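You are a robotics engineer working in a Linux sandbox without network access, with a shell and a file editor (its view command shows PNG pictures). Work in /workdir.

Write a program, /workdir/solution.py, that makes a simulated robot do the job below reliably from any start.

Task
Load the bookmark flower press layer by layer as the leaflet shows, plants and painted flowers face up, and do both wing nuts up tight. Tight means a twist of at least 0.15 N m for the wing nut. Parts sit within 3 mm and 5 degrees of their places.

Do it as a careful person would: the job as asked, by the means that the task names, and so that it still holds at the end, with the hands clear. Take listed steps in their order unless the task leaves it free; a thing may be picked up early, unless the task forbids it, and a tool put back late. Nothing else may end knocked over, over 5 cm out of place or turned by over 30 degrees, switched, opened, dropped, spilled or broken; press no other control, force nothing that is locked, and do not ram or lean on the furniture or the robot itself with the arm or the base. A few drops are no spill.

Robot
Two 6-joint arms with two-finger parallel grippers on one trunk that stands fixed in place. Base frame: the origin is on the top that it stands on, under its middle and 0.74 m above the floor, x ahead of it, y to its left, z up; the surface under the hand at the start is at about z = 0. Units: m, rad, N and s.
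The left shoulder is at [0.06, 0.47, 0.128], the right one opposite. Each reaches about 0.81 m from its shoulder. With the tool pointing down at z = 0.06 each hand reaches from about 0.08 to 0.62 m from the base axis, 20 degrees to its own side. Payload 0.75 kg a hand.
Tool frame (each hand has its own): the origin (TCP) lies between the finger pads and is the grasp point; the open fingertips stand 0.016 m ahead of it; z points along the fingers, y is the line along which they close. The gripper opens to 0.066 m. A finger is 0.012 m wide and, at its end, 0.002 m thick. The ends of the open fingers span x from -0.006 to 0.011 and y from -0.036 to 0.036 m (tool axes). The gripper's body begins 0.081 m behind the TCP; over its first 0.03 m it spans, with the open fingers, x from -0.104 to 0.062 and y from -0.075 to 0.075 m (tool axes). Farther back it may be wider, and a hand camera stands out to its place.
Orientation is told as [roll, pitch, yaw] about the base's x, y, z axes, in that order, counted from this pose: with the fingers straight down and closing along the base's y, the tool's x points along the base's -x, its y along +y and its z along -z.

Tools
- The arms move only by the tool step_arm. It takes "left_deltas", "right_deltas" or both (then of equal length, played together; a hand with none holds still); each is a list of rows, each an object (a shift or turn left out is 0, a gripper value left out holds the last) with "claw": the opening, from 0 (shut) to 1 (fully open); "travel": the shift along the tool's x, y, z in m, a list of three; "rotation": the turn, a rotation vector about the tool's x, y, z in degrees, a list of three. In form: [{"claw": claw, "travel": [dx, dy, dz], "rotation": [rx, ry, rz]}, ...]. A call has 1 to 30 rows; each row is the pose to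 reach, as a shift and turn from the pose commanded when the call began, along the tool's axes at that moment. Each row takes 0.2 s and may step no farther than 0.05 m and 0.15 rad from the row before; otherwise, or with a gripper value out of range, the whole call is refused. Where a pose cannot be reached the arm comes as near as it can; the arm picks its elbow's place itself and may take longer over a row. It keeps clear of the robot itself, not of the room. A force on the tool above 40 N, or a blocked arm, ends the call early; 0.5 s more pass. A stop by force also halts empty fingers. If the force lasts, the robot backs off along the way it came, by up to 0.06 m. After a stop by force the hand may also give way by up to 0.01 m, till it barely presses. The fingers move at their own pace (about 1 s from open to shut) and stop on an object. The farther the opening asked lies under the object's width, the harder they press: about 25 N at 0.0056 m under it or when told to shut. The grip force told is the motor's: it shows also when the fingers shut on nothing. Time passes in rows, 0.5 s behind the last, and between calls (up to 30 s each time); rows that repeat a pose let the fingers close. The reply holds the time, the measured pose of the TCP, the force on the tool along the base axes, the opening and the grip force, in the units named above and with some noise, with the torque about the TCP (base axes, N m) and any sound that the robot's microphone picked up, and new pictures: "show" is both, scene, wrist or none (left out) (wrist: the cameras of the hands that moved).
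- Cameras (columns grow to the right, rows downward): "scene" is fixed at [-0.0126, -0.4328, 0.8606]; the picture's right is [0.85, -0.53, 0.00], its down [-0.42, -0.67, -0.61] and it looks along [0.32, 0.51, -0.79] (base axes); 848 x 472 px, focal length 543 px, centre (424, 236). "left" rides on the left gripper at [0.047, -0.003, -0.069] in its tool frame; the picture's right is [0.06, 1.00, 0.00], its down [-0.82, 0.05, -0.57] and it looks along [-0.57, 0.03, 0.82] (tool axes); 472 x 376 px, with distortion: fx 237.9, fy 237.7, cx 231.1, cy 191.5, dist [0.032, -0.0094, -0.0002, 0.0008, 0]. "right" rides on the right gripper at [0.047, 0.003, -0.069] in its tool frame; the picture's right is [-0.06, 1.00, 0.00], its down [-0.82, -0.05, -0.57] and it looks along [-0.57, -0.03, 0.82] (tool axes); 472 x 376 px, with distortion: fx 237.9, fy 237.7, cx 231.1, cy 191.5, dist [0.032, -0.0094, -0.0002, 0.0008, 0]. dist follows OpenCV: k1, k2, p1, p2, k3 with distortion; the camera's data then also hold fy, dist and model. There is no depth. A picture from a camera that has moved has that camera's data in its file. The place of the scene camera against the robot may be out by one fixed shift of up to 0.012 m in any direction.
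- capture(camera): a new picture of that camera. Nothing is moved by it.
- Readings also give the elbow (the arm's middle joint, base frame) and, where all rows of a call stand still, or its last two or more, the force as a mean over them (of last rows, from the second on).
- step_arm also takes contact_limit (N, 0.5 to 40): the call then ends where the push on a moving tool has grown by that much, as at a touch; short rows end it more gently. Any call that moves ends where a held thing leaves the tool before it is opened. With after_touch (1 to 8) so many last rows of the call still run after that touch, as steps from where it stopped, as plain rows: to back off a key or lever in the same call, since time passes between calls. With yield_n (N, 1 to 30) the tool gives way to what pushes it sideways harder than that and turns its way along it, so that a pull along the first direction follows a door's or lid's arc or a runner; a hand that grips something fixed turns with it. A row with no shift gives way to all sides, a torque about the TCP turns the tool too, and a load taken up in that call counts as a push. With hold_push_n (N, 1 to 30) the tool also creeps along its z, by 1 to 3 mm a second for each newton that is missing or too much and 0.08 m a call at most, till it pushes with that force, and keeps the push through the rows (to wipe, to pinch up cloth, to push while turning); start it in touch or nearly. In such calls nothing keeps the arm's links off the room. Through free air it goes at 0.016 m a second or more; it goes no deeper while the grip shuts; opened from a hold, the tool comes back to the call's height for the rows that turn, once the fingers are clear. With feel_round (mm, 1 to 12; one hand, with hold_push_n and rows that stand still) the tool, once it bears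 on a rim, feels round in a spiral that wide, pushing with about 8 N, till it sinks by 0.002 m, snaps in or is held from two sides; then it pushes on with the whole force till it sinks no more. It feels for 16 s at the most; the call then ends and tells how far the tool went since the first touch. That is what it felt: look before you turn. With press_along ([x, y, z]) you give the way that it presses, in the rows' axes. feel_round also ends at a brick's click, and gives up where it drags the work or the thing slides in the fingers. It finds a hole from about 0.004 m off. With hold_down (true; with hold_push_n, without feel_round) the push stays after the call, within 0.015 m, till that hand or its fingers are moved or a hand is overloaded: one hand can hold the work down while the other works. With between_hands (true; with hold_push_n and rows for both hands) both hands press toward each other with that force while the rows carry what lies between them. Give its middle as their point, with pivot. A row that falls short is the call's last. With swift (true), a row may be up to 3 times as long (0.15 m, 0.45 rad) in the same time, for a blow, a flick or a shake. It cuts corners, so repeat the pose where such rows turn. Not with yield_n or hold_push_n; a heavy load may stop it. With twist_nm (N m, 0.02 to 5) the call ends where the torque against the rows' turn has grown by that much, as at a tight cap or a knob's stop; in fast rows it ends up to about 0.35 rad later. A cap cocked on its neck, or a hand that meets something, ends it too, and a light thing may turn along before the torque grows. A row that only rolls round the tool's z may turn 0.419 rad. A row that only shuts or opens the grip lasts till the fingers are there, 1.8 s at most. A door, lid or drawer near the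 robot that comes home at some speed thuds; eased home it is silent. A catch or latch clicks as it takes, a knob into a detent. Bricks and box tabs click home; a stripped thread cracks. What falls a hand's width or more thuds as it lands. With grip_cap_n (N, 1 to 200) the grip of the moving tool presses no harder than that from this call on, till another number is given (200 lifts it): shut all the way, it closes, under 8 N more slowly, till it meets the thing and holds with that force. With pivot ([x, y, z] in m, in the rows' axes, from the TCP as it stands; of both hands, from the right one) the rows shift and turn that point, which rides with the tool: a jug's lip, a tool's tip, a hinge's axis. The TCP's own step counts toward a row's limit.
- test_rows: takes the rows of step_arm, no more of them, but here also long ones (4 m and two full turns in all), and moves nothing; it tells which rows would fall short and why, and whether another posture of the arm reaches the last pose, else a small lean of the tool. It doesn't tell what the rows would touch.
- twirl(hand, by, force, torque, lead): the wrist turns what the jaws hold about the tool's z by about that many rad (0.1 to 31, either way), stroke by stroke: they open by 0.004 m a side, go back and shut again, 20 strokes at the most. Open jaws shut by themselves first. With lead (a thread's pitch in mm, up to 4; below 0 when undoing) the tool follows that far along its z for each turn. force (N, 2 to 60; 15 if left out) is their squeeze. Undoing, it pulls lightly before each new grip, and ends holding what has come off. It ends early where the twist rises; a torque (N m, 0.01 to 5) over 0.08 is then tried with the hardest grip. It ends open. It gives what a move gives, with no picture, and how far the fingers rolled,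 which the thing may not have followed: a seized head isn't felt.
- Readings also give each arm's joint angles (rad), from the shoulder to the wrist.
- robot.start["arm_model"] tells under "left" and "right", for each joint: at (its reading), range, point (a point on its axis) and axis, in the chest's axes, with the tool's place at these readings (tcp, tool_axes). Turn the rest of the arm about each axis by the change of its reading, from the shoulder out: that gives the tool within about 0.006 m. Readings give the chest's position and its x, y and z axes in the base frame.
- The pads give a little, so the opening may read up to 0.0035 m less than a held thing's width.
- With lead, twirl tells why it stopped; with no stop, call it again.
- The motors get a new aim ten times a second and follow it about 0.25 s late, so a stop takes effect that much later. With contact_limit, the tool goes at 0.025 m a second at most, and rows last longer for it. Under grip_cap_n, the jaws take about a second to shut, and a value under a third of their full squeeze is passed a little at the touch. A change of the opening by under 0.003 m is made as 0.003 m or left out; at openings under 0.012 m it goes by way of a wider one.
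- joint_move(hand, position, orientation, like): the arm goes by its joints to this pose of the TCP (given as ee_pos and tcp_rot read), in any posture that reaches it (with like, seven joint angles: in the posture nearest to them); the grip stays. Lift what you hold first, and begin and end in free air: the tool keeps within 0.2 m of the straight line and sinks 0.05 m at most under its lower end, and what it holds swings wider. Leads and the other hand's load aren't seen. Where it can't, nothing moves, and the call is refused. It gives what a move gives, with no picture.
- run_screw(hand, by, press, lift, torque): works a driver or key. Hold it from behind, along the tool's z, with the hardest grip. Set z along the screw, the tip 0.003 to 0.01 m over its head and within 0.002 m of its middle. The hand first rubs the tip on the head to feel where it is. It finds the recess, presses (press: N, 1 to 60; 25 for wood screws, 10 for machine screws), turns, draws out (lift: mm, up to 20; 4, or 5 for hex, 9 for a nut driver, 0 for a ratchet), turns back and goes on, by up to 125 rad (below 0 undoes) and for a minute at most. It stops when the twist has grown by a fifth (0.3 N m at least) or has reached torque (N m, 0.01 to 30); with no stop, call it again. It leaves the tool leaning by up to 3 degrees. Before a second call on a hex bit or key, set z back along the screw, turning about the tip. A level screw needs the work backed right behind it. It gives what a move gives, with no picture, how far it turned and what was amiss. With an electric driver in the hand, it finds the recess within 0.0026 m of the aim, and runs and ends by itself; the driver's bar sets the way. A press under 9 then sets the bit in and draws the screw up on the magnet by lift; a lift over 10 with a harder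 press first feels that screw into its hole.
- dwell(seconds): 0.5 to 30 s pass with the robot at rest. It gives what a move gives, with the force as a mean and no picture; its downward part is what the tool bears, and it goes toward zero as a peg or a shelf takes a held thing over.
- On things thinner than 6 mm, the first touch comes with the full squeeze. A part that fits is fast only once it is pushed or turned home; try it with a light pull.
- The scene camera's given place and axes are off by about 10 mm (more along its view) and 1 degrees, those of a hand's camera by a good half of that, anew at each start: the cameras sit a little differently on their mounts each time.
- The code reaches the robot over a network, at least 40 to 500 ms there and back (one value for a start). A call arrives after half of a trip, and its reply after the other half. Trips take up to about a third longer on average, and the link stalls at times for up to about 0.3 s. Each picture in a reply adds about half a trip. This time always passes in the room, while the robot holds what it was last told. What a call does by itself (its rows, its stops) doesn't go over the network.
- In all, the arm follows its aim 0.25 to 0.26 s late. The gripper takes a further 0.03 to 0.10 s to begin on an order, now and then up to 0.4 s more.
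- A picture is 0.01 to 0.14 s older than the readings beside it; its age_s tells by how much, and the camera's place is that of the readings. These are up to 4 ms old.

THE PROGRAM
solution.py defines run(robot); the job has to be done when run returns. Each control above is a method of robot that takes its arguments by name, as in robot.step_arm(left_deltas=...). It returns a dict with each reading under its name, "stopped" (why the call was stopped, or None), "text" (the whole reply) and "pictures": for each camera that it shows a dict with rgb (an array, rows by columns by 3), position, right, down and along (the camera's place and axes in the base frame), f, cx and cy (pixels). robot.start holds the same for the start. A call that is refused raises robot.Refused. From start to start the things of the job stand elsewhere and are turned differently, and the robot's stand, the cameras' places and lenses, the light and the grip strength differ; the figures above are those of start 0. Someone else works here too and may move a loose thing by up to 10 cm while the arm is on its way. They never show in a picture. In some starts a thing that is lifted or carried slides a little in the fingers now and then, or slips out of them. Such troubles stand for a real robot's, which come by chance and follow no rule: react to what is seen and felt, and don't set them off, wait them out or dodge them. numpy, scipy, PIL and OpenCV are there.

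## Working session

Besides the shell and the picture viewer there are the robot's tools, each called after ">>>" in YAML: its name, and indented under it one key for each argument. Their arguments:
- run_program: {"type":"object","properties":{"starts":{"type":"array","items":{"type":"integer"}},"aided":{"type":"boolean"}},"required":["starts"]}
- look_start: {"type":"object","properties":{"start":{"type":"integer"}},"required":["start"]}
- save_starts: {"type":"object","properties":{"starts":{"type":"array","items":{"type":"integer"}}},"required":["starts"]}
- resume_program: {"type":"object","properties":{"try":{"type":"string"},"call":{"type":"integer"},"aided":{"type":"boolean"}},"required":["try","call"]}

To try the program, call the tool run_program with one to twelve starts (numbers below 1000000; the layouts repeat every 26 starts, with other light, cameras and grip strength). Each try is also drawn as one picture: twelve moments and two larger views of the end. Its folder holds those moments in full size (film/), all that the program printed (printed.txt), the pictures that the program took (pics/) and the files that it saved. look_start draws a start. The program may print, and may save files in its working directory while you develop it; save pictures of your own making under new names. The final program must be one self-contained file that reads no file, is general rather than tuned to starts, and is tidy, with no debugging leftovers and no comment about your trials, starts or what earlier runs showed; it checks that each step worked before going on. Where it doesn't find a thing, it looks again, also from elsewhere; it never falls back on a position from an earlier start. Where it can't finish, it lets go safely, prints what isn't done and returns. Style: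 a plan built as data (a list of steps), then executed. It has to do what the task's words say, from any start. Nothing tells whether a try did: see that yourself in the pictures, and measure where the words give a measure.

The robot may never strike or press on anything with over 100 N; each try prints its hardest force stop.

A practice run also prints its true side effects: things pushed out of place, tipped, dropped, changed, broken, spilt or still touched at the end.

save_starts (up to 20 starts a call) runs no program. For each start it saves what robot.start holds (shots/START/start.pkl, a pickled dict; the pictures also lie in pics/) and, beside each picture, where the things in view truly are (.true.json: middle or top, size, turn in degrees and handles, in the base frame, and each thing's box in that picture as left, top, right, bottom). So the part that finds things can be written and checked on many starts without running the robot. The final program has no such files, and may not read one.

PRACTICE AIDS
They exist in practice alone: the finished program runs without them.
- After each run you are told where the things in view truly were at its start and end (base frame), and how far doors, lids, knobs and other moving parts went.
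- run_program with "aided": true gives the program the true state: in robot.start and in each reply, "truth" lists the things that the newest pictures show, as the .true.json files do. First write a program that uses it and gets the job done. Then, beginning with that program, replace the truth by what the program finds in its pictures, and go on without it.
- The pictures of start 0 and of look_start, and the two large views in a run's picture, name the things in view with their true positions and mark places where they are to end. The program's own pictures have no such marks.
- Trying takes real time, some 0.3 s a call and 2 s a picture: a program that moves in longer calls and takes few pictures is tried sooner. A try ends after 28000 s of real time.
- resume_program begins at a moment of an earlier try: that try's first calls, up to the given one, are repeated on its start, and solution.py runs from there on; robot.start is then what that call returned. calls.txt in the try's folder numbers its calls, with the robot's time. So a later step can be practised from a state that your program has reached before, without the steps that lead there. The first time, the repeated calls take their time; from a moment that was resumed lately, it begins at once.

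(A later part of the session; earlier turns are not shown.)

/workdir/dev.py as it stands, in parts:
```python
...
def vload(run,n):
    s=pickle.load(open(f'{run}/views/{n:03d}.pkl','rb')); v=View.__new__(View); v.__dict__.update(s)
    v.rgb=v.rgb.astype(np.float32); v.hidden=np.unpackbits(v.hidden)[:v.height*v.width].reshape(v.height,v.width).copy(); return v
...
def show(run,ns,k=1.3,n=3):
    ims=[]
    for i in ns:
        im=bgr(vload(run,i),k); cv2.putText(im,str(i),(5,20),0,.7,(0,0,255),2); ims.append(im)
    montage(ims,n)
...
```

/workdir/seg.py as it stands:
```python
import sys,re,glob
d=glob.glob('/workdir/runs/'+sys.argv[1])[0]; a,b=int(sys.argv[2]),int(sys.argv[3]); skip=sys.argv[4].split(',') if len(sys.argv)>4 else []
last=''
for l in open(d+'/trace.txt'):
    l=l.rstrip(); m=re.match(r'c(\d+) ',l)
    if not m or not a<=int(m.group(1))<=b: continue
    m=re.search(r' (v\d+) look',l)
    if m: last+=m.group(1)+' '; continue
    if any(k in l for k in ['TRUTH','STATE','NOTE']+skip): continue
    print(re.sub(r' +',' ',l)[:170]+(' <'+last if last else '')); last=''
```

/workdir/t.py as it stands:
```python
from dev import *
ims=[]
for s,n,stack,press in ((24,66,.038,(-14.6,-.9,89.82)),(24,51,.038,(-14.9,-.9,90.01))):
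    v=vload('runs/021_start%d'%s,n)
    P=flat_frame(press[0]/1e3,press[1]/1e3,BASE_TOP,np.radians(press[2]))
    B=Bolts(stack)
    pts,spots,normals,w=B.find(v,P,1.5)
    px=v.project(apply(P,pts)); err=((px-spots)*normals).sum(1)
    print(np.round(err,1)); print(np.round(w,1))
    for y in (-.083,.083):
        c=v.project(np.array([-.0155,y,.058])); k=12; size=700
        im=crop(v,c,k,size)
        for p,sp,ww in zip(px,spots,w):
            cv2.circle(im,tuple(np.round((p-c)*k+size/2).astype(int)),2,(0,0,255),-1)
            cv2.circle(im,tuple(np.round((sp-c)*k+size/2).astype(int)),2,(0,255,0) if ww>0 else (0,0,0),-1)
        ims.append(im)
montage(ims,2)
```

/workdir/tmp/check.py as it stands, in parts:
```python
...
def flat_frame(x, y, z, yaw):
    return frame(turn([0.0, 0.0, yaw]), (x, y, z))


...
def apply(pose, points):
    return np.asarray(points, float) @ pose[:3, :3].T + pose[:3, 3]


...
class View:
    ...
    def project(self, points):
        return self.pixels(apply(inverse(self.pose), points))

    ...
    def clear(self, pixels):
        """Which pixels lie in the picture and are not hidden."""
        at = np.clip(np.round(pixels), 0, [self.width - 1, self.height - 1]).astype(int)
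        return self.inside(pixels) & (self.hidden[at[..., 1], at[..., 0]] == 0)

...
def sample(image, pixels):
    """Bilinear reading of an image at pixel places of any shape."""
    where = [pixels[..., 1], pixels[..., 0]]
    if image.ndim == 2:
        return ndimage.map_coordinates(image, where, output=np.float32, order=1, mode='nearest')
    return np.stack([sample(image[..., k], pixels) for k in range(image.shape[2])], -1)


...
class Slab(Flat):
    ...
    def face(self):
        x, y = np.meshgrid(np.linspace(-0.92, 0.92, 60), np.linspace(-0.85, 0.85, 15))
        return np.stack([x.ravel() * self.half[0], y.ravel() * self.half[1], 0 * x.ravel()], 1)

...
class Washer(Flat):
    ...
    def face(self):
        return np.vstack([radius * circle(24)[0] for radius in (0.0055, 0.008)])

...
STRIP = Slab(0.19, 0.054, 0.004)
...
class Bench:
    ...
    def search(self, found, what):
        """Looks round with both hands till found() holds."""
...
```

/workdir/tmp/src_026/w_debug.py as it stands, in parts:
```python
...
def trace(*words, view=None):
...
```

```bash
cd /workdir; cat src/n_nuts.py src/o_screw.py
```

```text
# ---------------------------------------------------------------- standing the wing nuts up

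class NutHandler(Loader):
    """Fetches a wing nut; one that lies on its side is first stood up, so that it can be taken from above."""

    WIDTH, OPENING = 0.0327, 0.045
    LEANS = np.radians([-38, -30, -15, 0, 15, 30, 38, 46])
    HEADINGS = np.radians(np.arange(0, 360, 30))
    LOOK_LEANS = {-0.3: 0.0, 0.25: 0.0, 0.0: 0.1, 0.5: 0.1}
    SPOTS = [(x, side * y) for side in (-1, 1) for x, y in
             ((-0.11, 0.08), (-0.11, 0.125), (-0.135, 0.1), (-0.08, 0.135), (-0.12, 0.03), (0.06, 0.11), (0.07, 0.05))]
    OVERHANG = 0.64

    def close_looks(self, middle):
        """The easiest arm and two poses for it, from which its camera sees a place closely and from two sides."""
        choices = [(np.inf, None, [])]
        for arm in self.arms:
            looks = []
            for heading, (lean, cost) in itertools.product(self.HEADINGS, self.LOOK_LEANS.items()):
                tool = flat_frame(*middle, heading) @ tool_at((0.015, 0, 0.05), 0.0, lean)
                cost += self.strain(arm, tool, self.OPENING) + self.misgivings(tool)
                looks.append((cost + 0.05 * abs(wrap(heading + arm.side)) + 0.15 * (arm not in self.busy), tool))
            for (cost, first), (more, second) in itertools.combinations(looks, 2):
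                if angle_between(*((tool @ arm.mount)[:3, 3] - middle for tool in (first, second))) > 0.3:
                    turning = np.linalg.norm(difference(first, second)[3:])
                    choices.append((cost + more + 0.4 * turning, arm, [first, second]))
        return min(choices, key=lambda choice: choice[0])[1:]

    def measure_nut(self, near):
        """Looks closely and from two sides at the nut that lies handiest for a place, and gives it."""
        for _ in range(12):
            part = min(self.known('wing nut'),
                       key=lambda nut: np.linalg.norm(nut.middle[:2] - near) - 0.2 * (nut.pose[2, 2] > 0.9))
            self.parts.remove(part)
            arm, looks = self.close_looks(part.middle)
            if arm is None:
                continue
            self.use(arm)
            self.missed += looks
            views = [arm.over_to(look, claw=self.OPENING) for look in looks]
            sightings = [new for view in views for new in self.note(view, 'wing nut')
                         if np.linalg.norm((new.middle - part.middle)[:2]) < 0.025]
            pose, share = fit_nut(views, [guess for s in sightings for guess in [s.pose] + s.guesses[:4]])
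            self.parts = [other for other in self.parts if other not in sightings]
            if share > 0.6 and all(is_brass(view, pose) for view in views):
                trace('nut', pose[:3, 3] * 1e3, 'axis', pose[:3, 2], 'wings', pose[:3, 0], '%.2f' % share)
                del self.missed[-2:]
                nut = sightings[-1]
                nut.pose, nut.views = pose, views
                self.parts.append(nut)
                return nut
            if self.over_press(part.middle, 0.0):
                self.mirages.append(part.middle)
        raise Trouble('the wing nut is not to be made out')

    def tip_grasp(self, arm, pose, flip, lean):
        """The grasp across the ends of both wings, with the fingers clear of the floor."""
        slope = np.arcsin(flip * pose[2, 0])
        askew = np.clip(slope, -0.25, 0.25) * (abs(pose[2, 2]) < 0.9)
        over = flat_frame(*apply(pose, [0, 0, NUT.GRIP_HEIGHT]), yaw_of(pose) - flip * np.pi / 2)
        over = over @ frame(turn([slope - askew, 0, 0])) @ frame(None, (0, 0, -self.WIDTH / 2 * abs(np.sin(askew))))
        if pose[2, 2] > 0.9 and lean == 0:
            deep, shallow = np.array([0, 0, TIP - 0.007]), np.array([0, 0, TIP - 0.004])
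        else:
            deep, shallow = np.array([0.003, 0, TIP - 0.006]), np.array([0.003 + 0.005 * np.sign(lean), 0, TIP])
        fingers = np.vstack([finger_points(gap, [0, 0.004]) for gap in (self.WIDTH, self.OPENING)])
        for point in np.linspace(deep, shallow, 13):
            tool = over @ tool_at((0, 0, 0), 0.0, lean) @ frame(None, -point)
            room = self.headroom(apply(tool, fingers))
            if room > 0.0004:
                break
        cost = 150 * max(0.0, point[2] - TIP + 0.002) if room > -0.0005 and abs(slope) < 0.5 else np.inf
        return Grasp(arm, tool, pose, self.WIDTH, self.OPENING, cost)

    def pinch(self, arm, pose, heading, aside):
        """A grasp from straight above that takes a nut anyhow, as deep down by its hub as the floor allows."""
        hub = apply(pose, [0, 0, 0.004])
        tool = tool_at(hub, heading) @ frame(None, (aside - 0.003, 0, -TIP))
        across = apply(inverse(tool) @ pose, NUT.points)[:, 1]
        width = np.ptp(across)
        tool = tool @ frame(None, (0, across.min() + width / 2, 0))
        fingers = np.vstack([finger_points(gap, [0, 0.004]) for gap in np.linspace(0.01, width + 0.012, 5)])
        lift = 0.0008 - self.headroom(apply(tool, fingers))
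        cost = 300 * max(0.0, lift + 0.004) + 60 * abs(aside) + 0.5 * abs(tool[:3, 1] @ pose[:3, 0])
        return Grasp(arm, shifted(tool, [0, 0, lift]), pose, None, width + 0.012, cost)

    @staticmethod
    def snags(grasp):
        """Whether a closing fingertip may run against the mat's edge."""
        wide = apply(grasp.tool, finger_points(grasp.opening + 0.002, [0]))
        shut = apply(grasp.tool, finger_points(grasp.width or 0.01, [0]))
        return bool((~on_mat(wide) & on_mat(shut) & (shut[:, 2] < MAT_TOP + 0.002)).any())

    def possible(self, nut, grasps):
        """Those of the grasps of a nut that can be made, the easiest first."""
        views = [view.copy() for view in nut.views]
        for view in views:
            NUT.hide(view, nut.pose, 2)
        kept = []
        for grasp in sorted(grasps, key=lambda grasp: grasp.cost)[:60]:
            arm, fingers = grasp.arm, apply(grasp.tool, finger_points(grasp.opening + 0.002, [0, 0.004, 0.008]))
            if grasp.cost < np.inf:
                grasp.cost += self.strain(arm, grasp.tool, grasp.opening, nut) + 0.1 * (arm not in self.busy)
                if not self.over_press(nut.middle, 0.0):
                    grasp.cost += 6 * sum(cluttered(view, fingers) for view in views)
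                grasp.cost += self.misgivings(grasp.tool) + 2 * self.snags(grasp)
                kept += [grasp] * int(grasp.cost < np.inf)
        return sorted(kept, key=lambda grasp: grasp.cost)

    @staticmethod
    def standing_lean(held):
        """The lean of the tool at which the nut in its fingers is upright."""
        return float(np.arctan2(-held[0, 2], -held[2, 2]))

    def set_down_pose(self, held, spot, tool):
        """The tool, moved till the held nut, or else the fingers, are just over a spot of the mat."""
        lowest = apply(tool, np.vstack([apply(held, NUT.points), finger_points(self.WIDTH + 0.003, [0])]))[:, 2].min()
        middle = apply(tool @ held, NUT.MIDDLE)
        return shifted(tool, [spot[0] - middle[0], spot[1] - middle[1], MAT_TOP + 0.0003 - lowest])

    def set_downs(self, grasp, nut, end, tilt):
        """Where a nut can be put down at this tilt (None: anyhow) and be taken on from, the easiest place first."""
        arm = grasp.arm
        wanted = 0.0 if tilt is None else wrap(self.standing_lean(grasp.held) + tilt)
        lean = float(np.clip(wanted, self.LEANS[0], self.LEANS[-1]))
        if abs(wanted - lean) > self.OVERHANG:
            return []
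        others, places = self.blocks(arm, nut), []
        leaning = tool_at((0, 0, 0), 0.0, lean)
        if tilt:
            wings = (leaning @ grasp.held)[:3, 0]
            slope = np.arcsin(wings[2] * np.sign(wings[1]))
            leaning = frame(turn([np.copysign(NUT.RESTING_SLOPE, slope) - slope, 0, 0])) @ leaning
        for spot, heading in itertools.product(self.spots, self.HEADINGS):
            if min(block.distance(np.array([[*spot, 0.015]])) for block in others) < 0.03:
                continue
            tool = self.set_down_pose(grasp.held, spot, flat_frame(0, 0, 0, heading) @ leaning)
            cost = 0.6 * (spot[0] > 0) + self.strain(arm, tool, self.OPENING, nut)
            if cost == np.inf:
                continue
            if not tilt:
                onward = [(self.own_arm(end), tool_at((*spot, 0.028), heading + yaw)) for yaw in (0, np.pi)]
            else:
                lying = tool @ frame(turn([0, lean - wanted, 0])) @ grasp.held
                lying[:3, 3] += [*spot, MAT_TOP + 0.007] - apply(lying, NUT.MIDDLE)
                onward = [(arm, way.tool) for flip in (1, -1) for steep in self.LEANS[[0, -1]]
                          for way in [self.tip_grasp(arm, lying, flip, steep)]
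                          if abs(self.standing_lean(way.held)) < 1.0]
            cost += min((self.strain(hand, pose, self.OPENING, nut) for hand, pose in onward), default=np.inf)
            if cost < np.inf:
                places.append((cost + 0.1 * abs(wrap(yaw_of(tool) - yaw_of(grasp.tool))), spot, tool))
        return sorted(places, key=lambda place: place[0])

    def plan_shift(self, nut, grasps, end):
        """The grasp and the tilt for putting a nut down: upright, else on its side in a handier way, else anyhow."""
        options = []
        for grasp, tilt in itertools.product(grasps, (0, np.pi / 2, -np.pi / 2)):
            wanted = wrap(self.standing_lean(grasp.held) + tilt)
            beyond = abs(wanted - np.clip(wanted, self.LEANS[0], self.LEANS[-1]))
            if beyond < self.OVERHANG:
                options.append((grasp.cost + 0.8 * beyond + 0.2 * abs(wanted) + 0.9 * (tilt != 0), grasp, tilt))
        ways = itertools.product(self.arms, np.radians(np.arange(0, 360, 15)), (0, -0.003, 0.003))
        pinches = self.possible(nut, [self.pinch(arm, nut.pose, heading, aside) for arm, heading, aside in ways])
        options += [(grasp.cost + 1.6, grasp, None) for grasp in pinches]
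        for _, grasp, tilt in sorted(options, key=lambda option: option[0])[:12]:
            if self.set_downs(grasp, nut, end, tilt):
                trace('plan', '%.2f' % _, tilt, 'pinch %.2f' % pinches[0].cost if pinches else None)
                return grasp, tilt
        raise Trouble('a wing nut lies where no hand can take it')

    def take_nut(self, nut, grasp, force):
        """Picks the nut up; tells whether it was still where it had been measured."""
        arm = grasp.arm
        self.use(arm)
        self.parts.remove(nut)
        view = arm.over_to(shifted(grasp.tool, [0, 0, 0.03]), claw=grasp.opening)
        if fit_outline([view], NUT, nut.pose, 0.3 * NUT_SPREAD, (4, 3, 2, 2))[1] < 0.5:
            self.note(view, 'wing nut')
            return False
        pose, _, _ = fit_outline([view], NUT, nut.pose, np.array([0.002] * 2 + [0.0005] + [0.02] * 3), (4, 3, 2, 2))
        trace('take nut', arm.hand, 'lean %.0f' % np.degrees(np.arcsin(grasp.tool[2, 0])), 'moved', difference(pose, nut.pose) * 1e3, 'grip', apply(grasp.held, [0, 0, NUT.GRIP_HEIGHT]) * 1e3, grasp.cost)
        grasp.tool = pose @ inverse(grasp.held)
        self.close_on(grasp, force)
        self.carried = grasp
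        self.see_held(grasp, NUT, arm.go_and_look(shifted(arm.pose, [0, 0, 0.025]), pace=0.008))
        return True

    def put_nut_down(self, grasp, end, tilt):
        """Puts a held nut down on a free spot of the mat, and gives that spot."""
        arm = grasp.arm
        for _ in range(5):
            places = self.set_downs(grasp, None, end, tilt) or self.set_downs(grasp, None, end, None)
            if not places:
                break
            _, spot, tool = places[0]
            trace('set down', spot, 'axis', (tool @ grasp.held)[:3, 2], 'wings', (tool @ grasp.held)[:3, 0], tilt, _)
            view = arm.over_to(shifted(tool, [0, 0, 0.03]))
            self.see_held(grasp, NUT, view)
            NUT.hide(view, view.tool @ grasp.held, 3 if grasp.width else 30)
            around = np.vstack([radius * circle(24)[0] for radius in (0.008, 0.016, 0.024)]) + [*spot, MAT_TOP]
            if cluttered(view, around) > 0.08:
                self.spots.remove(spot)
                continue
            tool = self.set_down_pose(grasp.held, spot, tool)
            tool[2, 3] += 0.0 if grasp.width else 0.002
            arm.go(shifted(tool, [0, 0, 0.001]), pace=0.005)
            arm.settle(tool, [apply(grasp.held, NUT.MIDDLE)], (0.003, 0.0005, 0.05), tries=6)
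            self.carried = None
            arm.grip(self.WIDTH + 0.006)
            arm.grip(self.OPENING)
            self.note(arm.go_and_look(shifted(arm.pose, [0, 0, 0.04]), pace=0.008), 'wing nut')
            return spot
        raise Trouble('there is no free spot for the wing nut')

    def fetch_nut(self, end):
        """Ends with a nut held upright, from above, by the arm on that side."""
        self.spots, near = list(self.SPOTS), self.bolt(end)[:2]
        for _ in range(10):
            nut = self.measure_nut(near)
            if nut.pose[2, 2] > 0.995 and min(np.linalg.norm((nut.middle - self.bolt(e))[:2]) for e in (-1, 1)) < 0.003:
                raise Trouble('the wing nut stands on a bolt already')
            ways = itertools.product(self.arms, (1, -1), self.LEANS)
            grasps = self.possible(nut, [self.tip_grasp(arm, nut.pose, flip, lean) for arm, flip, lean in ways])
            ready = [grasp for grasp in grasps
                     if grasp.arm.side == end and grasp.tool[2, 2] < -0.98 and grasp.cost < 1.0]
            if ready and nut.pose[2, 2] > 0.98:
                if self.take_nut(nut, ready[0], 25):
                    return ready[0]
                continue
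            grasp, tilt = self.plan_shift(nut, grasps, end)
            if self.take_nut(nut, grasp, 10):
                self.missed.append(grasp.tool)
                near = self.put_nut_down(grasp, end, tilt)
        raise Trouble('the wing nut does not come to stand upright')


# ---------------------------------------------------------------- doing the wing nuts up

class Screwed:
    """A wing nut on its bolt: the arm that turns it, its pose, and the angle it has been turned by."""

    PITCH = 0.001
    FREE_HEIGHT = BOLT_TOP - 0.0018

    def __init__(self, arm, pose):
        self.arm, self.pose = arm, flat_frame(*pose[:3, 3], yaw_of(pose))
        self.turned = max(0.0, 2 * np.pi * (self.FREE_HEIGHT - pose[2, 3]) / self.PITCH)

    def turn(self, angle):
        self.turned += angle
        self.pose = self.pose @ flat_frame(0, 0, -self.PITCH * angle / (2 * np.pi), -angle)


class Fastener(NutHandler):
    """Starts a wing nut on its bolt, then runs it down and tightens it while the other hand holds the press.

    The nut is run down by the ends of its wings. That grip twists out before the nut is tight, so for the
    last part the fingers stand between the wings and push their faces.
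    """

    PUSH_GAP, CLEAR_GAP, FINGER_MIDDLE, PUSH_ANGLE = 0.018, 0.043, 0.002, 0.75
    TOOL_OVER_NUT = 0.0208
    ROLL, FAST, SLOW = 2.6, 0.41, 0.14
    SQUARE = 0.05
    SNUG, TIGHT = 0.12, 0.36

    def over_bolt(self, arm, end, roll):
        """The tool straight down over a bolt, with its last joint at this angle."""
        place = (*self.bolt(end)[:2], 0.09)
        joints = arm.joints_for(tool_at(place, 0.0))
        if joints is None:
            raise Trouble(f'the {arm.hand} hand cannot reach its bolt')
        joints[5] = arm.clockwise * roll
        return tool_at(place, yaw_of(arm.pose_at(joints)) + np.pi)

    def set_on_bolt(self, grasp, end):
        """Lowers a held nut onto the bolt's tip; tells whether it sits there, and square."""
        arm = grasp.arm

        def tool(bottom):
            yaw = yaw_of(self.over_bolt(arm, end, -self.ROLL) @ grasp.held)
            return flat_frame(*self.bolt(end)[:2], bottom, yaw) @ inverse(grasp.held)

        if angle_between(grasp.held[:3, 2], [0, 0, -1]) > 0.09:
            raise Trouble('the wing nut has tipped in the fingers')
        view = arm.over_to(tool(BOLT_TOP + 0.035))
        self.see_held(grasp, NUT, view)
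        NUT.hide(view, view.tool @ grasp.held)
        if not self.see_press(view):
            raise Trouble('the press is not where it was')
        self.see_held(grasp, NUT, arm.go_and_look(tool(BOLT_TOP + 0.007), pace=0.008))
        for _ in range(3):
            mouths = apply(grasp.held, NUT.mouths())
            arm.settle(tool(BOLT_TOP), mouths, (0.0005, 0.0015, 0.018), above=0.004)
            if self.see_held(grasp, NUT, arm.look()) < 0.0006:
                break
        arm.dip(mouths, Screwed.FREE_HEIGHT)
        self.see_held(grasp, NUT, arm.look())
        pose = arm.pose @ grasp.held
        error = pose[:3, 3] - self.bolt(end)
        trace('dipped', error * 1e3, pose[:2, 2] * 1e3, arm.force)
        return error[2] < -0.0007 and np.linalg.norm(error[:2]) < 0.002 and np.linalg.norm(pose[:2, 2]) < self.SQUARE

    def lift_off(self, grasp, end):
        """Lifts a held nut off the bolt's tip; where its thread has caught and the press comes along, lowers it again.

        Tells whether it came free.
        """
        arm, low = grasp.arm, grasp.arm.pose
        view = arm.go_and_look(shifted(low, [0, 0, 0.025]), pace=0.004)
        NUT.hide(view, view.tool @ grasp.held)
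        washer = self.seat(arm, WASHER, end, self.stack_top)
        stayed, lifted = (fit_outline([view], WASHER, pose, ON_MAT * [0.1, 0.1, 1, 1, 1, 0.1], (5, 3, 2, 1.5))[1]
                          for pose in (washer, shifted(washer, (view.tool - low)[:3, 3])))
        trace('lift off', '%.2f %.2f' % (stayed, lifted))
        if lifted > max(stayed, 0.5):
            arm.go(low, pace=0.004)
            return False
        return True

    def start_nut(self, grasp, end):
        """Sets a held nut on its bolt, gives it most of a turn and lets go."""
        arm = grasp.arm
        self.use(arm)
        for _ in range(5):
            if self.set_on_bolt(grasp, end) or not self.lift_off(grasp, end):
                self.carried, self.brought, before = None, grasp, arm.roll
                self.see_held(grasp, NUT, arm.look(arm.roll_to(self.ROLL, 0.25, show=True)))
                nut = self.nuts[end] = Screwed(arm, arm.pose @ grasp.held)
                nut.turned = arm.roll - before
                trace('started', (nut.pose[:3, 3] - self.bolt(end)) * 1e3, (arm.pose @ grasp.held)[:2, 2] * 1e3, arm.force, arm.twist)
                arm.grip(self.CLEAR_GAP)
                return nut
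        raise Trouble('the wing nut does not go onto its bolt')

    def steady_press(self, end):
        """The hand on the other side takes the top board by its end, leaning out of the turning hand's sweep."""
        arm = self.own_arm(-end)
        top = raised(self.press, self.stack_top) @ flat_frame(0, 0, 0, (end < 0) * np.pi)
        tool = top @ tool_at((-0.075, 0, -0.009), 0.0, 0.8) @ frame(None, (-0.003, 0, 0.004 - TIP))
        self.busy.add(arm)
        before = self.press
        if not self.see_press(arm.over_to(shifted(tool, [0, 0, 0.035]), claw=FULL_GAP)):
            raise Trouble('the press is not where it was')
        moved = self.press @ inverse(before)
        self.close_on(Grasp(arm, moved @ tool, moved @ top, 2 * BOARD.half[1], FULL_GAP), 25)
        arm.bear_down(0.015)

    @staticmethod
    def see_nut_on_bolt(views, guess):
        """The pose of a nut that stands on a bolt near the guess; None where there is none."""
        spread = np.array([0.002, 0.002, 0.0015, 0.004, 0.004, 0.15])
        fits = [fit_outline(views, NUT, guess, spread, (6, 4, 3, 2, 2))[:2]]
        turned = [guess @ flat_frame(0, 0, 0, yaw) for yaw in np.arange(0, np.pi, 0.1)]
        for view in views[::-1]:
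            if max(fit[1] for fit in fits) < 0.7:
                fits.append(fit_outline(views, NUT, NUT.slide(view, turned, 25), 2 * spread, (6, 4, 3, 2, 2))[:2])
        pose, share = max(fits, key=lambda fit: fit[1])
        trace('on bolt', pose[:3, 3] * 1e3, 'off', (pose - guess)[:3, 3] * 1e3, '%.0f' % np.degrees(wrap(yaw_of(pose) - yaw_of(guess), np.pi)), ['%.2f' % fit[1] for fit in fits])
        if share > 0.75 or (share > 0.45 and is_brass(views[-1], pose)):
            return flat_frame(*pose[:3, 3], yaw_of(pose))
        return None

    def come_round(self, nut, across, lowest, offset=0.0):
        """Opens the hand and winds it round to the first angle above lowest at which it meets the wings.

        across is the angle from the wings to the tool's x, and offset where along that x the nut is to be.
        """
        arm = nut.arm
        first = arm.look()
        for _ in range(3):
            roll = lowest + (arm.roll + yaw_of(arm.pose) - yaw_of(nut.pose) - across - lowest) % np.pi
            view = arm.look(arm.roll_to(roll, self.FAST, claw=self.CLEAR_GAP, show=True))
            pose = self.see_nut_on_bolt([first, view], nut.pose)
            if pose is None:
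                first = arm.look(arm.roll_to(roll - 2 * np.sign(roll), self.FAST, show=True))
                continue
            nut.pose = pose
            askew = wrap(yaw_of(pose) + across - yaw_of(arm.pose), np.pi)
            if abs(askew) < 0.15:
                tool = tool_at(pose[:3, 3] + [0, 0, self.TOOL_OVER_NUT], yaw_of(arm.pose) + np.pi + askew)
                aim = arm.aim
                arm.settle(tool @ frame(None, (-offset, 0, 0)), [(0, 0, 0.009)], (0.0013, 0.002, 0.05), tries=8)
                if arm.aim is not aim:
                    arm.bear_down(0.0)
                return
        raise Trouble('the wing nut does not stand on its bolt')

    def stroke(self, nut, angle, pace, **options):
        """Shuts the fingers on the ends of the wings and turns them; tells whether the nut went along freely."""
        arm, before = nut.arm, nut.arm.roll
        try:
            arm.roll_to(before + angle, pace, hold=1, claw=0.0, **options)
            free = abs(arm.gap - self.WIDTH) < 0.004
        except Trouble:
            free = False
        nut.turn(arm.roll - before)
        trace('stroke', '%.2f of %.2f' % (arm.roll - before, angle), 'turned %.1f' % nut.turned, free, 'twist %.2f' % arm.twist, 'gap %.1f' % (arm.gap * 1e3), arm.force)
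        if not free:
            arm.grip(self.CLEAR_GAP)
        return free

    def run_down(self, nut):
        """Turns a nut till it bears; tells whether it is then down on its washer, rather than jammed higher up."""
        seat, stopped_at = self.stack_top + WASHER.height, -np.inf
        for _ in range(30):
            self.come_round(nut, np.pi / 2, -self.ROLL)
            wary = nut.turned < max(10, stopped_at + 1) or nut.pose[2, 3] < seat + 0.001
            if not self.stroke(nut, self.ROLL - nut.arm.roll, self.SLOW if wary else self.FAST, twist_nm=self.SNUG):
                if nut.pose[2, 3] < seat + 0.0015:
                    return True
                if nut.turned < stopped_at + 1:
                    return False
                stopped_at = nut.turned
        raise Trouble('the wing nut does not run down')

    def back_off(self, nut, end):
        """Unscrews a jammed nut and lifts it off its bolt; gives the grasp on it."""
        arm, grasp = nut.arm, self.brought
        for _ in range(20):
            self.come_round(nut, np.pi / 2, self.ROLL + 0.2 - np.pi)
            angle = arm.roll + self.ROLL
            if -0.5 < nut.turned - angle < 1.5:
                angle = nut.turned - 1.5
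            if self.stroke(nut, -angle, 0.25) and nut.turned < 0:
                grasp.held = inverse(arm.pose) @ nut.pose
                self.carried = grasp
                del self.nuts[end]
                arm.rise(arm.pose[2, 3] + 0.012, pace=0.003)
                self.own_arm(-end).grip(FULL_GAP)
                self.see_held(grasp, NUT, arm.look())
                return grasp
        raise Trouble('the jammed wing nut does not come off')

    def wrench(self, arm):
        """Turns on in small steps till the twist is reached; gives the twist that the nut has borne twice."""
        twists = [0.0, 0.0]
        while min(twists[-2:]) < self.TIGHT and len(twists) < 20 and arm.roll < self.ROLL + 0.3:
            try:
                arm.swivel(0.03 if twists[-1] < self.TIGHT else 0.002, self.FINGER_MIDDLE, 0.015)
            except Trouble:
                return 0.0
            twists.append(arm.twist)
            trace('wrench', 'roll %.3f' % arm.roll, 'lag', (arm.aim - arm.joints) * 1e3, 'twist %.2f' % arm.twist, 'gap %.1f' % (arm.gap * 1e3), arm.force)
        return min(twists[-2:])

    def tighten(self, nut):
        """Pushes the faces of the wings round till the nut is tight; gives the twist."""
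        arm = nut.arm
        for _ in range(8):
            self.come_round(nut, 0.0, -self.ROLL, self.FINGER_MIDDLE)
            arm.grip(self.PUSH_GAP)
            before = arm.roll
            try:
                arm.swivel(self.ROLL - before, self.FINGER_MIDDLE, 0.06, twist_nm=self.SNUG)
                bears = arm.twist > self.SNUG + 0.05
            except Trouble:
                bears = True
            twist = self.wrench(arm) if bears else 0.0
            nut.turn(max(0.0, arm.roll - before - self.PUSH_ANGLE))
            trace('pushed', '%.2f' % (arm.roll - before), twist)
            arm.grip(self.CLEAR_GAP)
            if twist >= self.TIGHT:
                return twist
        raise Trouble('the wing nut does not come tight')

    def return_to_nut(self, end):
        """Looks whether a nut stands on this bolt, and if so brings the open hand down round it."""
        arm, known = self.own_arm(end), self.nuts.pop(end, None)
        self.use(arm)
        for rolls in ((-1.5, 1.5), (-2.5, 0.5))[:2 if known else 1]:
            views = [arm.over_to(shifted(self.over_bolt(arm, end, rolls[0]), [0, 0, 0.02]), claw=self.CLEAR_GAP),
                     arm.look(arm.roll_to(rolls[1], self.FAST, show=True))]
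            guess = known.pose if known else flat_frame(*self.bolt(end)[:2], Screwed.FREE_HEIGHT, 0.0)
            pose = self.see_nut_on_bolt(views, guess)
            if pose is not None:
                nut = self.nuts[end] = known or Screwed(arm, pose)
                nut.pose = pose
                arm.go(frame(arm.pose[:3, :3], pose[:3, 3] + [0, 0, self.TOOL_OVER_NUT]), pace=0.006)
                arm.bear_down(0.0)
                return nut
        return None

    def let_go(self):
        """Opens both hands where they are and lifts them clear."""
        for arm in self.arms:
            arm.sag = arm.SAG.copy()
            arm.grip(FULL_GAP)
        for arm in self.arms:
            arm.rise(TRAVEL_HEIGHT + 0.01, pace=0.015)

    def fasten(self, kind, end):
        """Does the wing nut at this end up tight, fetching it first if it is not on its bolt yet."""
        if self.retrying:
            self.take_stock(kind, end)
        nut = self.return_to_nut(end) if self.retrying else None
        nut = nut or self.start_nut(self.fetch_nut(end), end)
        for _ in range(4):
            self.steady_press(end)
            if self.run_down(nut):
                twist = self.tighten(nut)
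                self.let_go()
                self.see_press(nut.arm.look())
                print(f'The {nut.arm.hand} wing nut is tight with {twist:.2f} N m.')
                return
            nut = self.start_nut(self.back_off(nut, end), end)
        raise Trouble('the wing nut jams on its bolt')
```

```bash
cd /workdir; python -c "
from dev import *
show('runs/029_start130',[89,90,91,93,3,8],1.0,3)
"; python seg.py 029_start130 130 150 | head -40; grep -n "def calibrate" -A45 src/h_arm.py
```

```text
c130 t303 held [ 0. -0.1 0.1 -3.9 -0.3 -0.5] 0.89 <v48 
c130 t303 press [-15.8 0.8] 0.71 [-15.5 0.4] 89.97 0.86 ['0.86', '0.85', '0.82']
c132 t306 held [ 0.049 0.017 -0.086 -0.412 0.53 0.462] 0.92 <v49 
c134 t308 settle 2 worst 0.88
c135 t0 held [-0.031 0.006 -0.011 0.347 0.255 -0.148] 0.90 <v50 
c137 t0 held [ 0. -0. 0. -3. 0.5 0.2] 0.83 <v51 
c137 t0 entry [-0.9 -0.5 -5.4 -0.4 -0.5 -7.9] pitch 0.00 [-6.7 7.7 -0.4]
c138 t312 lower [-0.1 -1.4 11.6 -2. -0.7 4.9] [ 7.6 -10.7 -0.2]
c139 t314 lower [-0. -0.6 -0.8 0.2 -1. 5.7] [ 1.3 -1.2 4.6]
c141 t317 in place? [-0.055 -0.661 0. 0.517 -0.661 0.001] 0.71 (None, np.False_) <v52 
c141 t317 TROUBLE the card does not lie in its place
c145 t328 press [-15.4 -0.9] 0.25 [-15.2 -0.3] 89.93 0.69 ['0.69', '0.69', '0.68'] <v53 
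c146 t334 press [-14.3 -0. ] 0.49 [-15.4 -0.3] 89.90 0.77 ['0.57', '0.76', '0.77'] <v54 
c146 t334 noted [('washer', [-115.0, 25.0, 19.0]), ('washer', [-115.0, -25.0, 19.0])]
c146 t334 in place? [-0.472 -0.301 0. 0.673 -0.299 0.001] 0.79 ('card', np.False_)
c146 t334 press [-15.3 -0.6] 0.81 [-15.4 -0.3] 89.89 0.78 ['0.77', '0.77', '0.78']
c146 t334 === STEP ('lay', 'fern sheet', 0)
c147 t343 noted [('washer', [-115.0, -25.0, 19.0]), ('washer', [-115.0, 26.0, 19.0])] <v55 
c149 t352 noted [('washer', [-115.0, -25.0, 19.0]), ('washer', [-115.0, 25.0, 19.0])] <v56 
c150 t358 noted [('washer', [-115.0, -25.0, 19.0])] <v57 
100:    def calibrate(self, reply, least):
101-        """Seats the camera by the fingertips and the arm by at least so many grid points; tells whether it could."""
102-        self.tint = colour_cast(reply['pictures'][self.hand])
103-        view = self.picture(reply)
104-        mount, mount_cover, share = fit_mount([(view, self.gap)], inverse(self.told) @ view.told)
105-        if share < 0.7:
106-            return False
107-        hide_fingers(view, mount, self.gap)
108-        camera = Grid(view).first_fix(self.told @ mount, least)
109-        if camera is None:
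110-            return False
111-        place = camera @ inverse(self.told @ mount)
112-        self.mount, self.offsets, self.doubts = mount, np.zeros(6), 0
113-        self.place = flat_frame(0, 0, 0, yaw_of(place))
114-        self.place[:2, 3] = camera[:2, 3] - (self.place @ self.told @ mount)[:2, 3]
115-        self.cover = np.diag(np.square([0.03, 0.03, 0.002, 0.005, 0.005, 0.06,
116-                                        0.025, 0.015, 0.015, 0.035, 0.03, 0.05] + [0.0] * 6))
117-        self.cover[12:, 12:] = mount_cover
118-        self._absorb(camera, np.diag(np.square([0.002] * 3 + [0.005] * 3)))
119-        return True
120-
121-    def _changed(self, change):
122-        return nudged(self.place, change[:6]), self.offsets + change[6:12], nudged(self.mount, change[12:])
123-
124-    def _camera(self):
125-        """Where the filter puts the camera, and how that depends on the filter's state."""
126-        camera = self.pose @ self.mount
127-        columns = []
128-        for change in 1e-5 * np.eye(18):
129-            place, offsets, mount = self._changed(change)
130-            columns.append(difference(place @ self.chain.forward(self.joints + offsets) @ mount, camera) / 1e-5)
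131-        return camera, np.array(columns).T
132-
133-    def _absorb(self, seen, noise):
134-        cover = self.cover
135-        change = np.zeros(18)
136-        for _ in range(3):
137-            camera, slope = self._camera()
138-            gain = cover @ slope.T @ np.linalg.inv(slope @ cover @ slope.T + noise)
139-            step = gain @ (difference(seen, camera) + slope @ change) - change
140-            self.place, self.offsets, self.mount = self._changed(step)
141-            change += step
142-        self.cover = (np.eye(18) - gain @ slope) @ cover
143-
144-    @property
145-    def lost(self):
```

View /workdir/tmp/a.png

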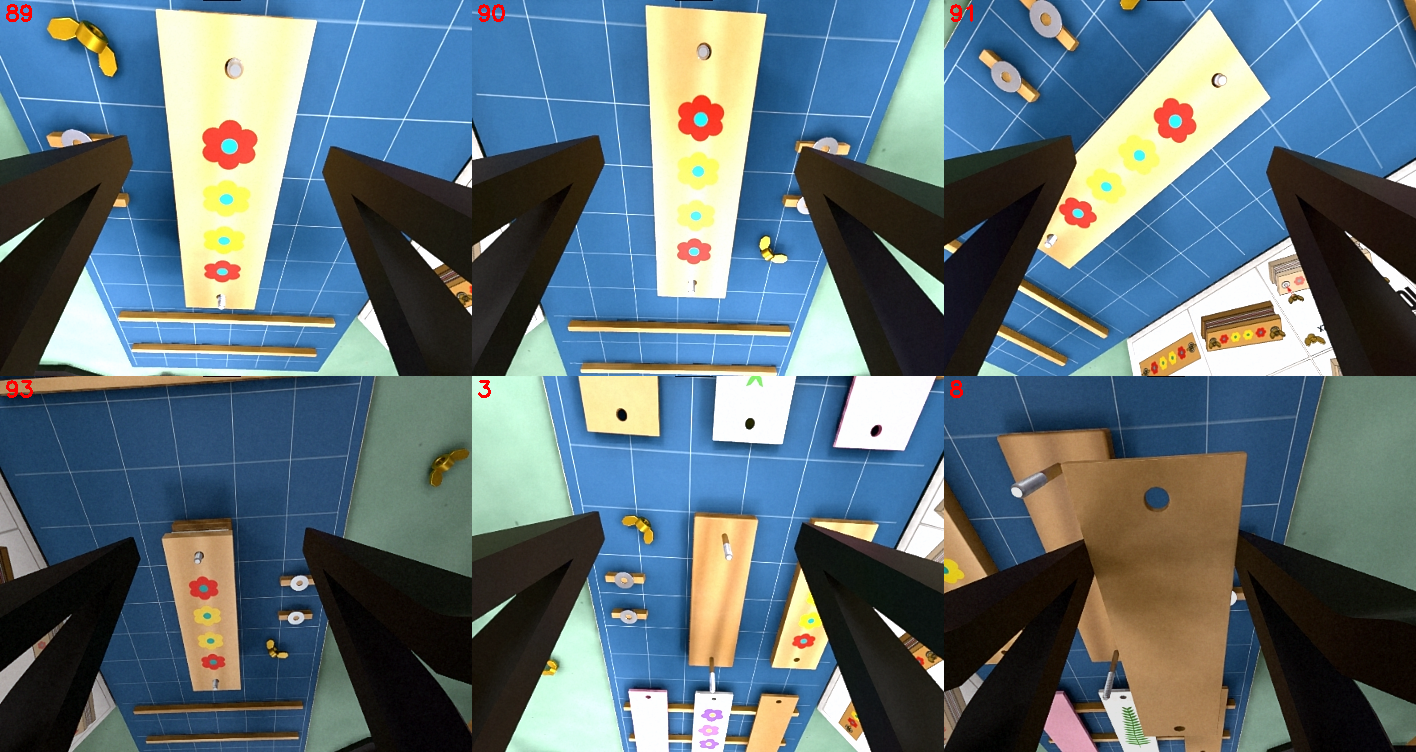

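```bash
cd /workdir; cat > tmp/t_col.py <<'E'
from dev import *
run='runs/029_start130'
def stats(v,pose):
    px=v.project(apply(pose,STRIP.face())); ok=v.clear(px); c=sample(v.rgb,px)[ok]
    hsv=cv2.cvtColor(c.reshape(-1,1,3)/255,cv2.COLOR_RGB2HSV).reshape(-1,3)
    return 'max %.0f rgb %s hue %s sat %s'%(v.rgb.max(),np.percentile(c,[10,50,90],axis=0).T.round().astype(int).tolist(),np.percentile(hsv[:,0],[10,50,90]).round(),np.percentile(hsv[:,1],[10,50,90]).round(2))
import re
for l in open(run+'/trace.txt'):
    m=re.search(r' v(\d+) look',l)
    if m: n=int(m.group(1))
    if '=== STEP' in l or 'in place?' in l: print(n,l.strip()[:150])
for n,z in ((52,.038),(89,.058),(90,.058),(91,.058)):
    v=vload(run,n); print(n,stats(v,flat_frame(-.015,0,z,np.pi/2)))
v=vload(run,3)
for y in(.255,-.255):
  for x in (-.1,-.005,.09):
    try: print(x,y,stats(v,flat_frame(x,y,.021,np.pi/2)))
    except Exception as e: pass
E
python tmp/t_col.py 2>&1 || (cp tmp/t_col.py t.py; python t.py)
```

```text
2 c6 t11 === STEP ('lay', 'card', 0)
12 c32 t72 in place? [-0.9 -0.4  0.  -1.1 -0.4  0. ] 0.72 ('card', np.False_)
12 c32 t72 === STEP ('lay', 'pansy sheet', 0)
16 c47 t104 in place? [-0.155 -0.403  0.    -0.535 -0.401  0.   ] 0.57 (None, np.False_)
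26 c73 t170 in place? [0.167 0.894 0.001 0.157 0.894 0.   ] 0.89 ('pansy sheet', np.True_)
26 c73 t170 === STEP ('lay', 'blotter', 0)
34 c108 t221 in place? [-0.722  0.415  0.001 -0.611  0.414  0.   ] 0.57 ('blotter', np.False_)
34 c108 t221 === STEP ('lay', 'card', 0)
52 c141 t317 in place? [-0.055 -0.661  0.     0.517 -0.661  0.001] 0.71 (None, np.False_)
54 c146 t334 in place? [-0.472 -0.301  0.     0.673 -0.299  0.001] 0.79 ('card', np.False_)
54 c146 t334 === STEP ('lay', 'fern sheet', 0)
66 c170 t397 in place? [ 0.339 -0.71   0.001  0.262 -0.71   0.001] 0.78 ('fern sheet', np.True_)
66 c170 t397 === STEP ('lay', 'blotter', 0)
74 c189 t430 in place? [ 0.125 -0.725  0.001 -0.6   -0.724  0.001] 0.61 ('blotter', np.False_)
74 c189 t430 === STEP ('lay', 'top board', 0)
89 c220 t510 in place? [-0.062 -0.754  0.001 -0.412 -0.754  0.001] 0.94 (None, np.False_)
52 max 254 rgb [[252, 254, 254], [201, 241, 254], [128, 161, 182]] hue [35. 52. 60.] sat [0.28 0.36 0.5 ]
89 max 254 rgb [[250, 254, 254], [129, 254, 254], [75, 186, 218]] hue [16. 60. 61.] sat [0.15 0.27 0.71]
90 max 254 rgb [[251, 254, 254], [139, 254, 254], [105, 199, 243]] hue [13. 60. 63.] sat [0.05 0.23 0.59]
91 max 254 rgb [[250, 254, 254], [100, 254, 254], [72, 183, 212]] hue [11. 60. 61.] sat [0.17 0.28 0.73]
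-0.1 0.255 max 254 rgb [[252, 253, 254], [238, 242, 244], [164, 170, 175]] hue [49. 52. 53.] sat [0.31 0.33 0.35]
-0.005 0.255 max 254 rgb [[252, 254, 254], [253, 254, 254], [254, 254, 254]] hue [  0. 180. 240.] sat [0.   0.   0.01]
0.09 0.255 max 254 rgb [[252, 254, 254], [252, 254, 254], [254, 254, 254]] hue [  0. 192. 300.] sat [0.   0.   0.01]
-0.1 -0.255 max 254 rgb [[252, 254, 254], [253, 254, 254], [254, 254, 254]] hue [  0. 180. 240.] sat [0.   0.   0.01]
-0.005 -0.255 max 254 rgb [[212, 253, 254], [151, 253, 254], [240, 254, 254]] hue [  0. 277. 300.] sat [0.   0.01 0.37]
0.09 -0.255 max 254 rgb [[252, 254, 254], [198, 203, 211], [126, 132, 141]] hue [34. 35. 38.] sat [0.44 0.48 0.5 ]
```

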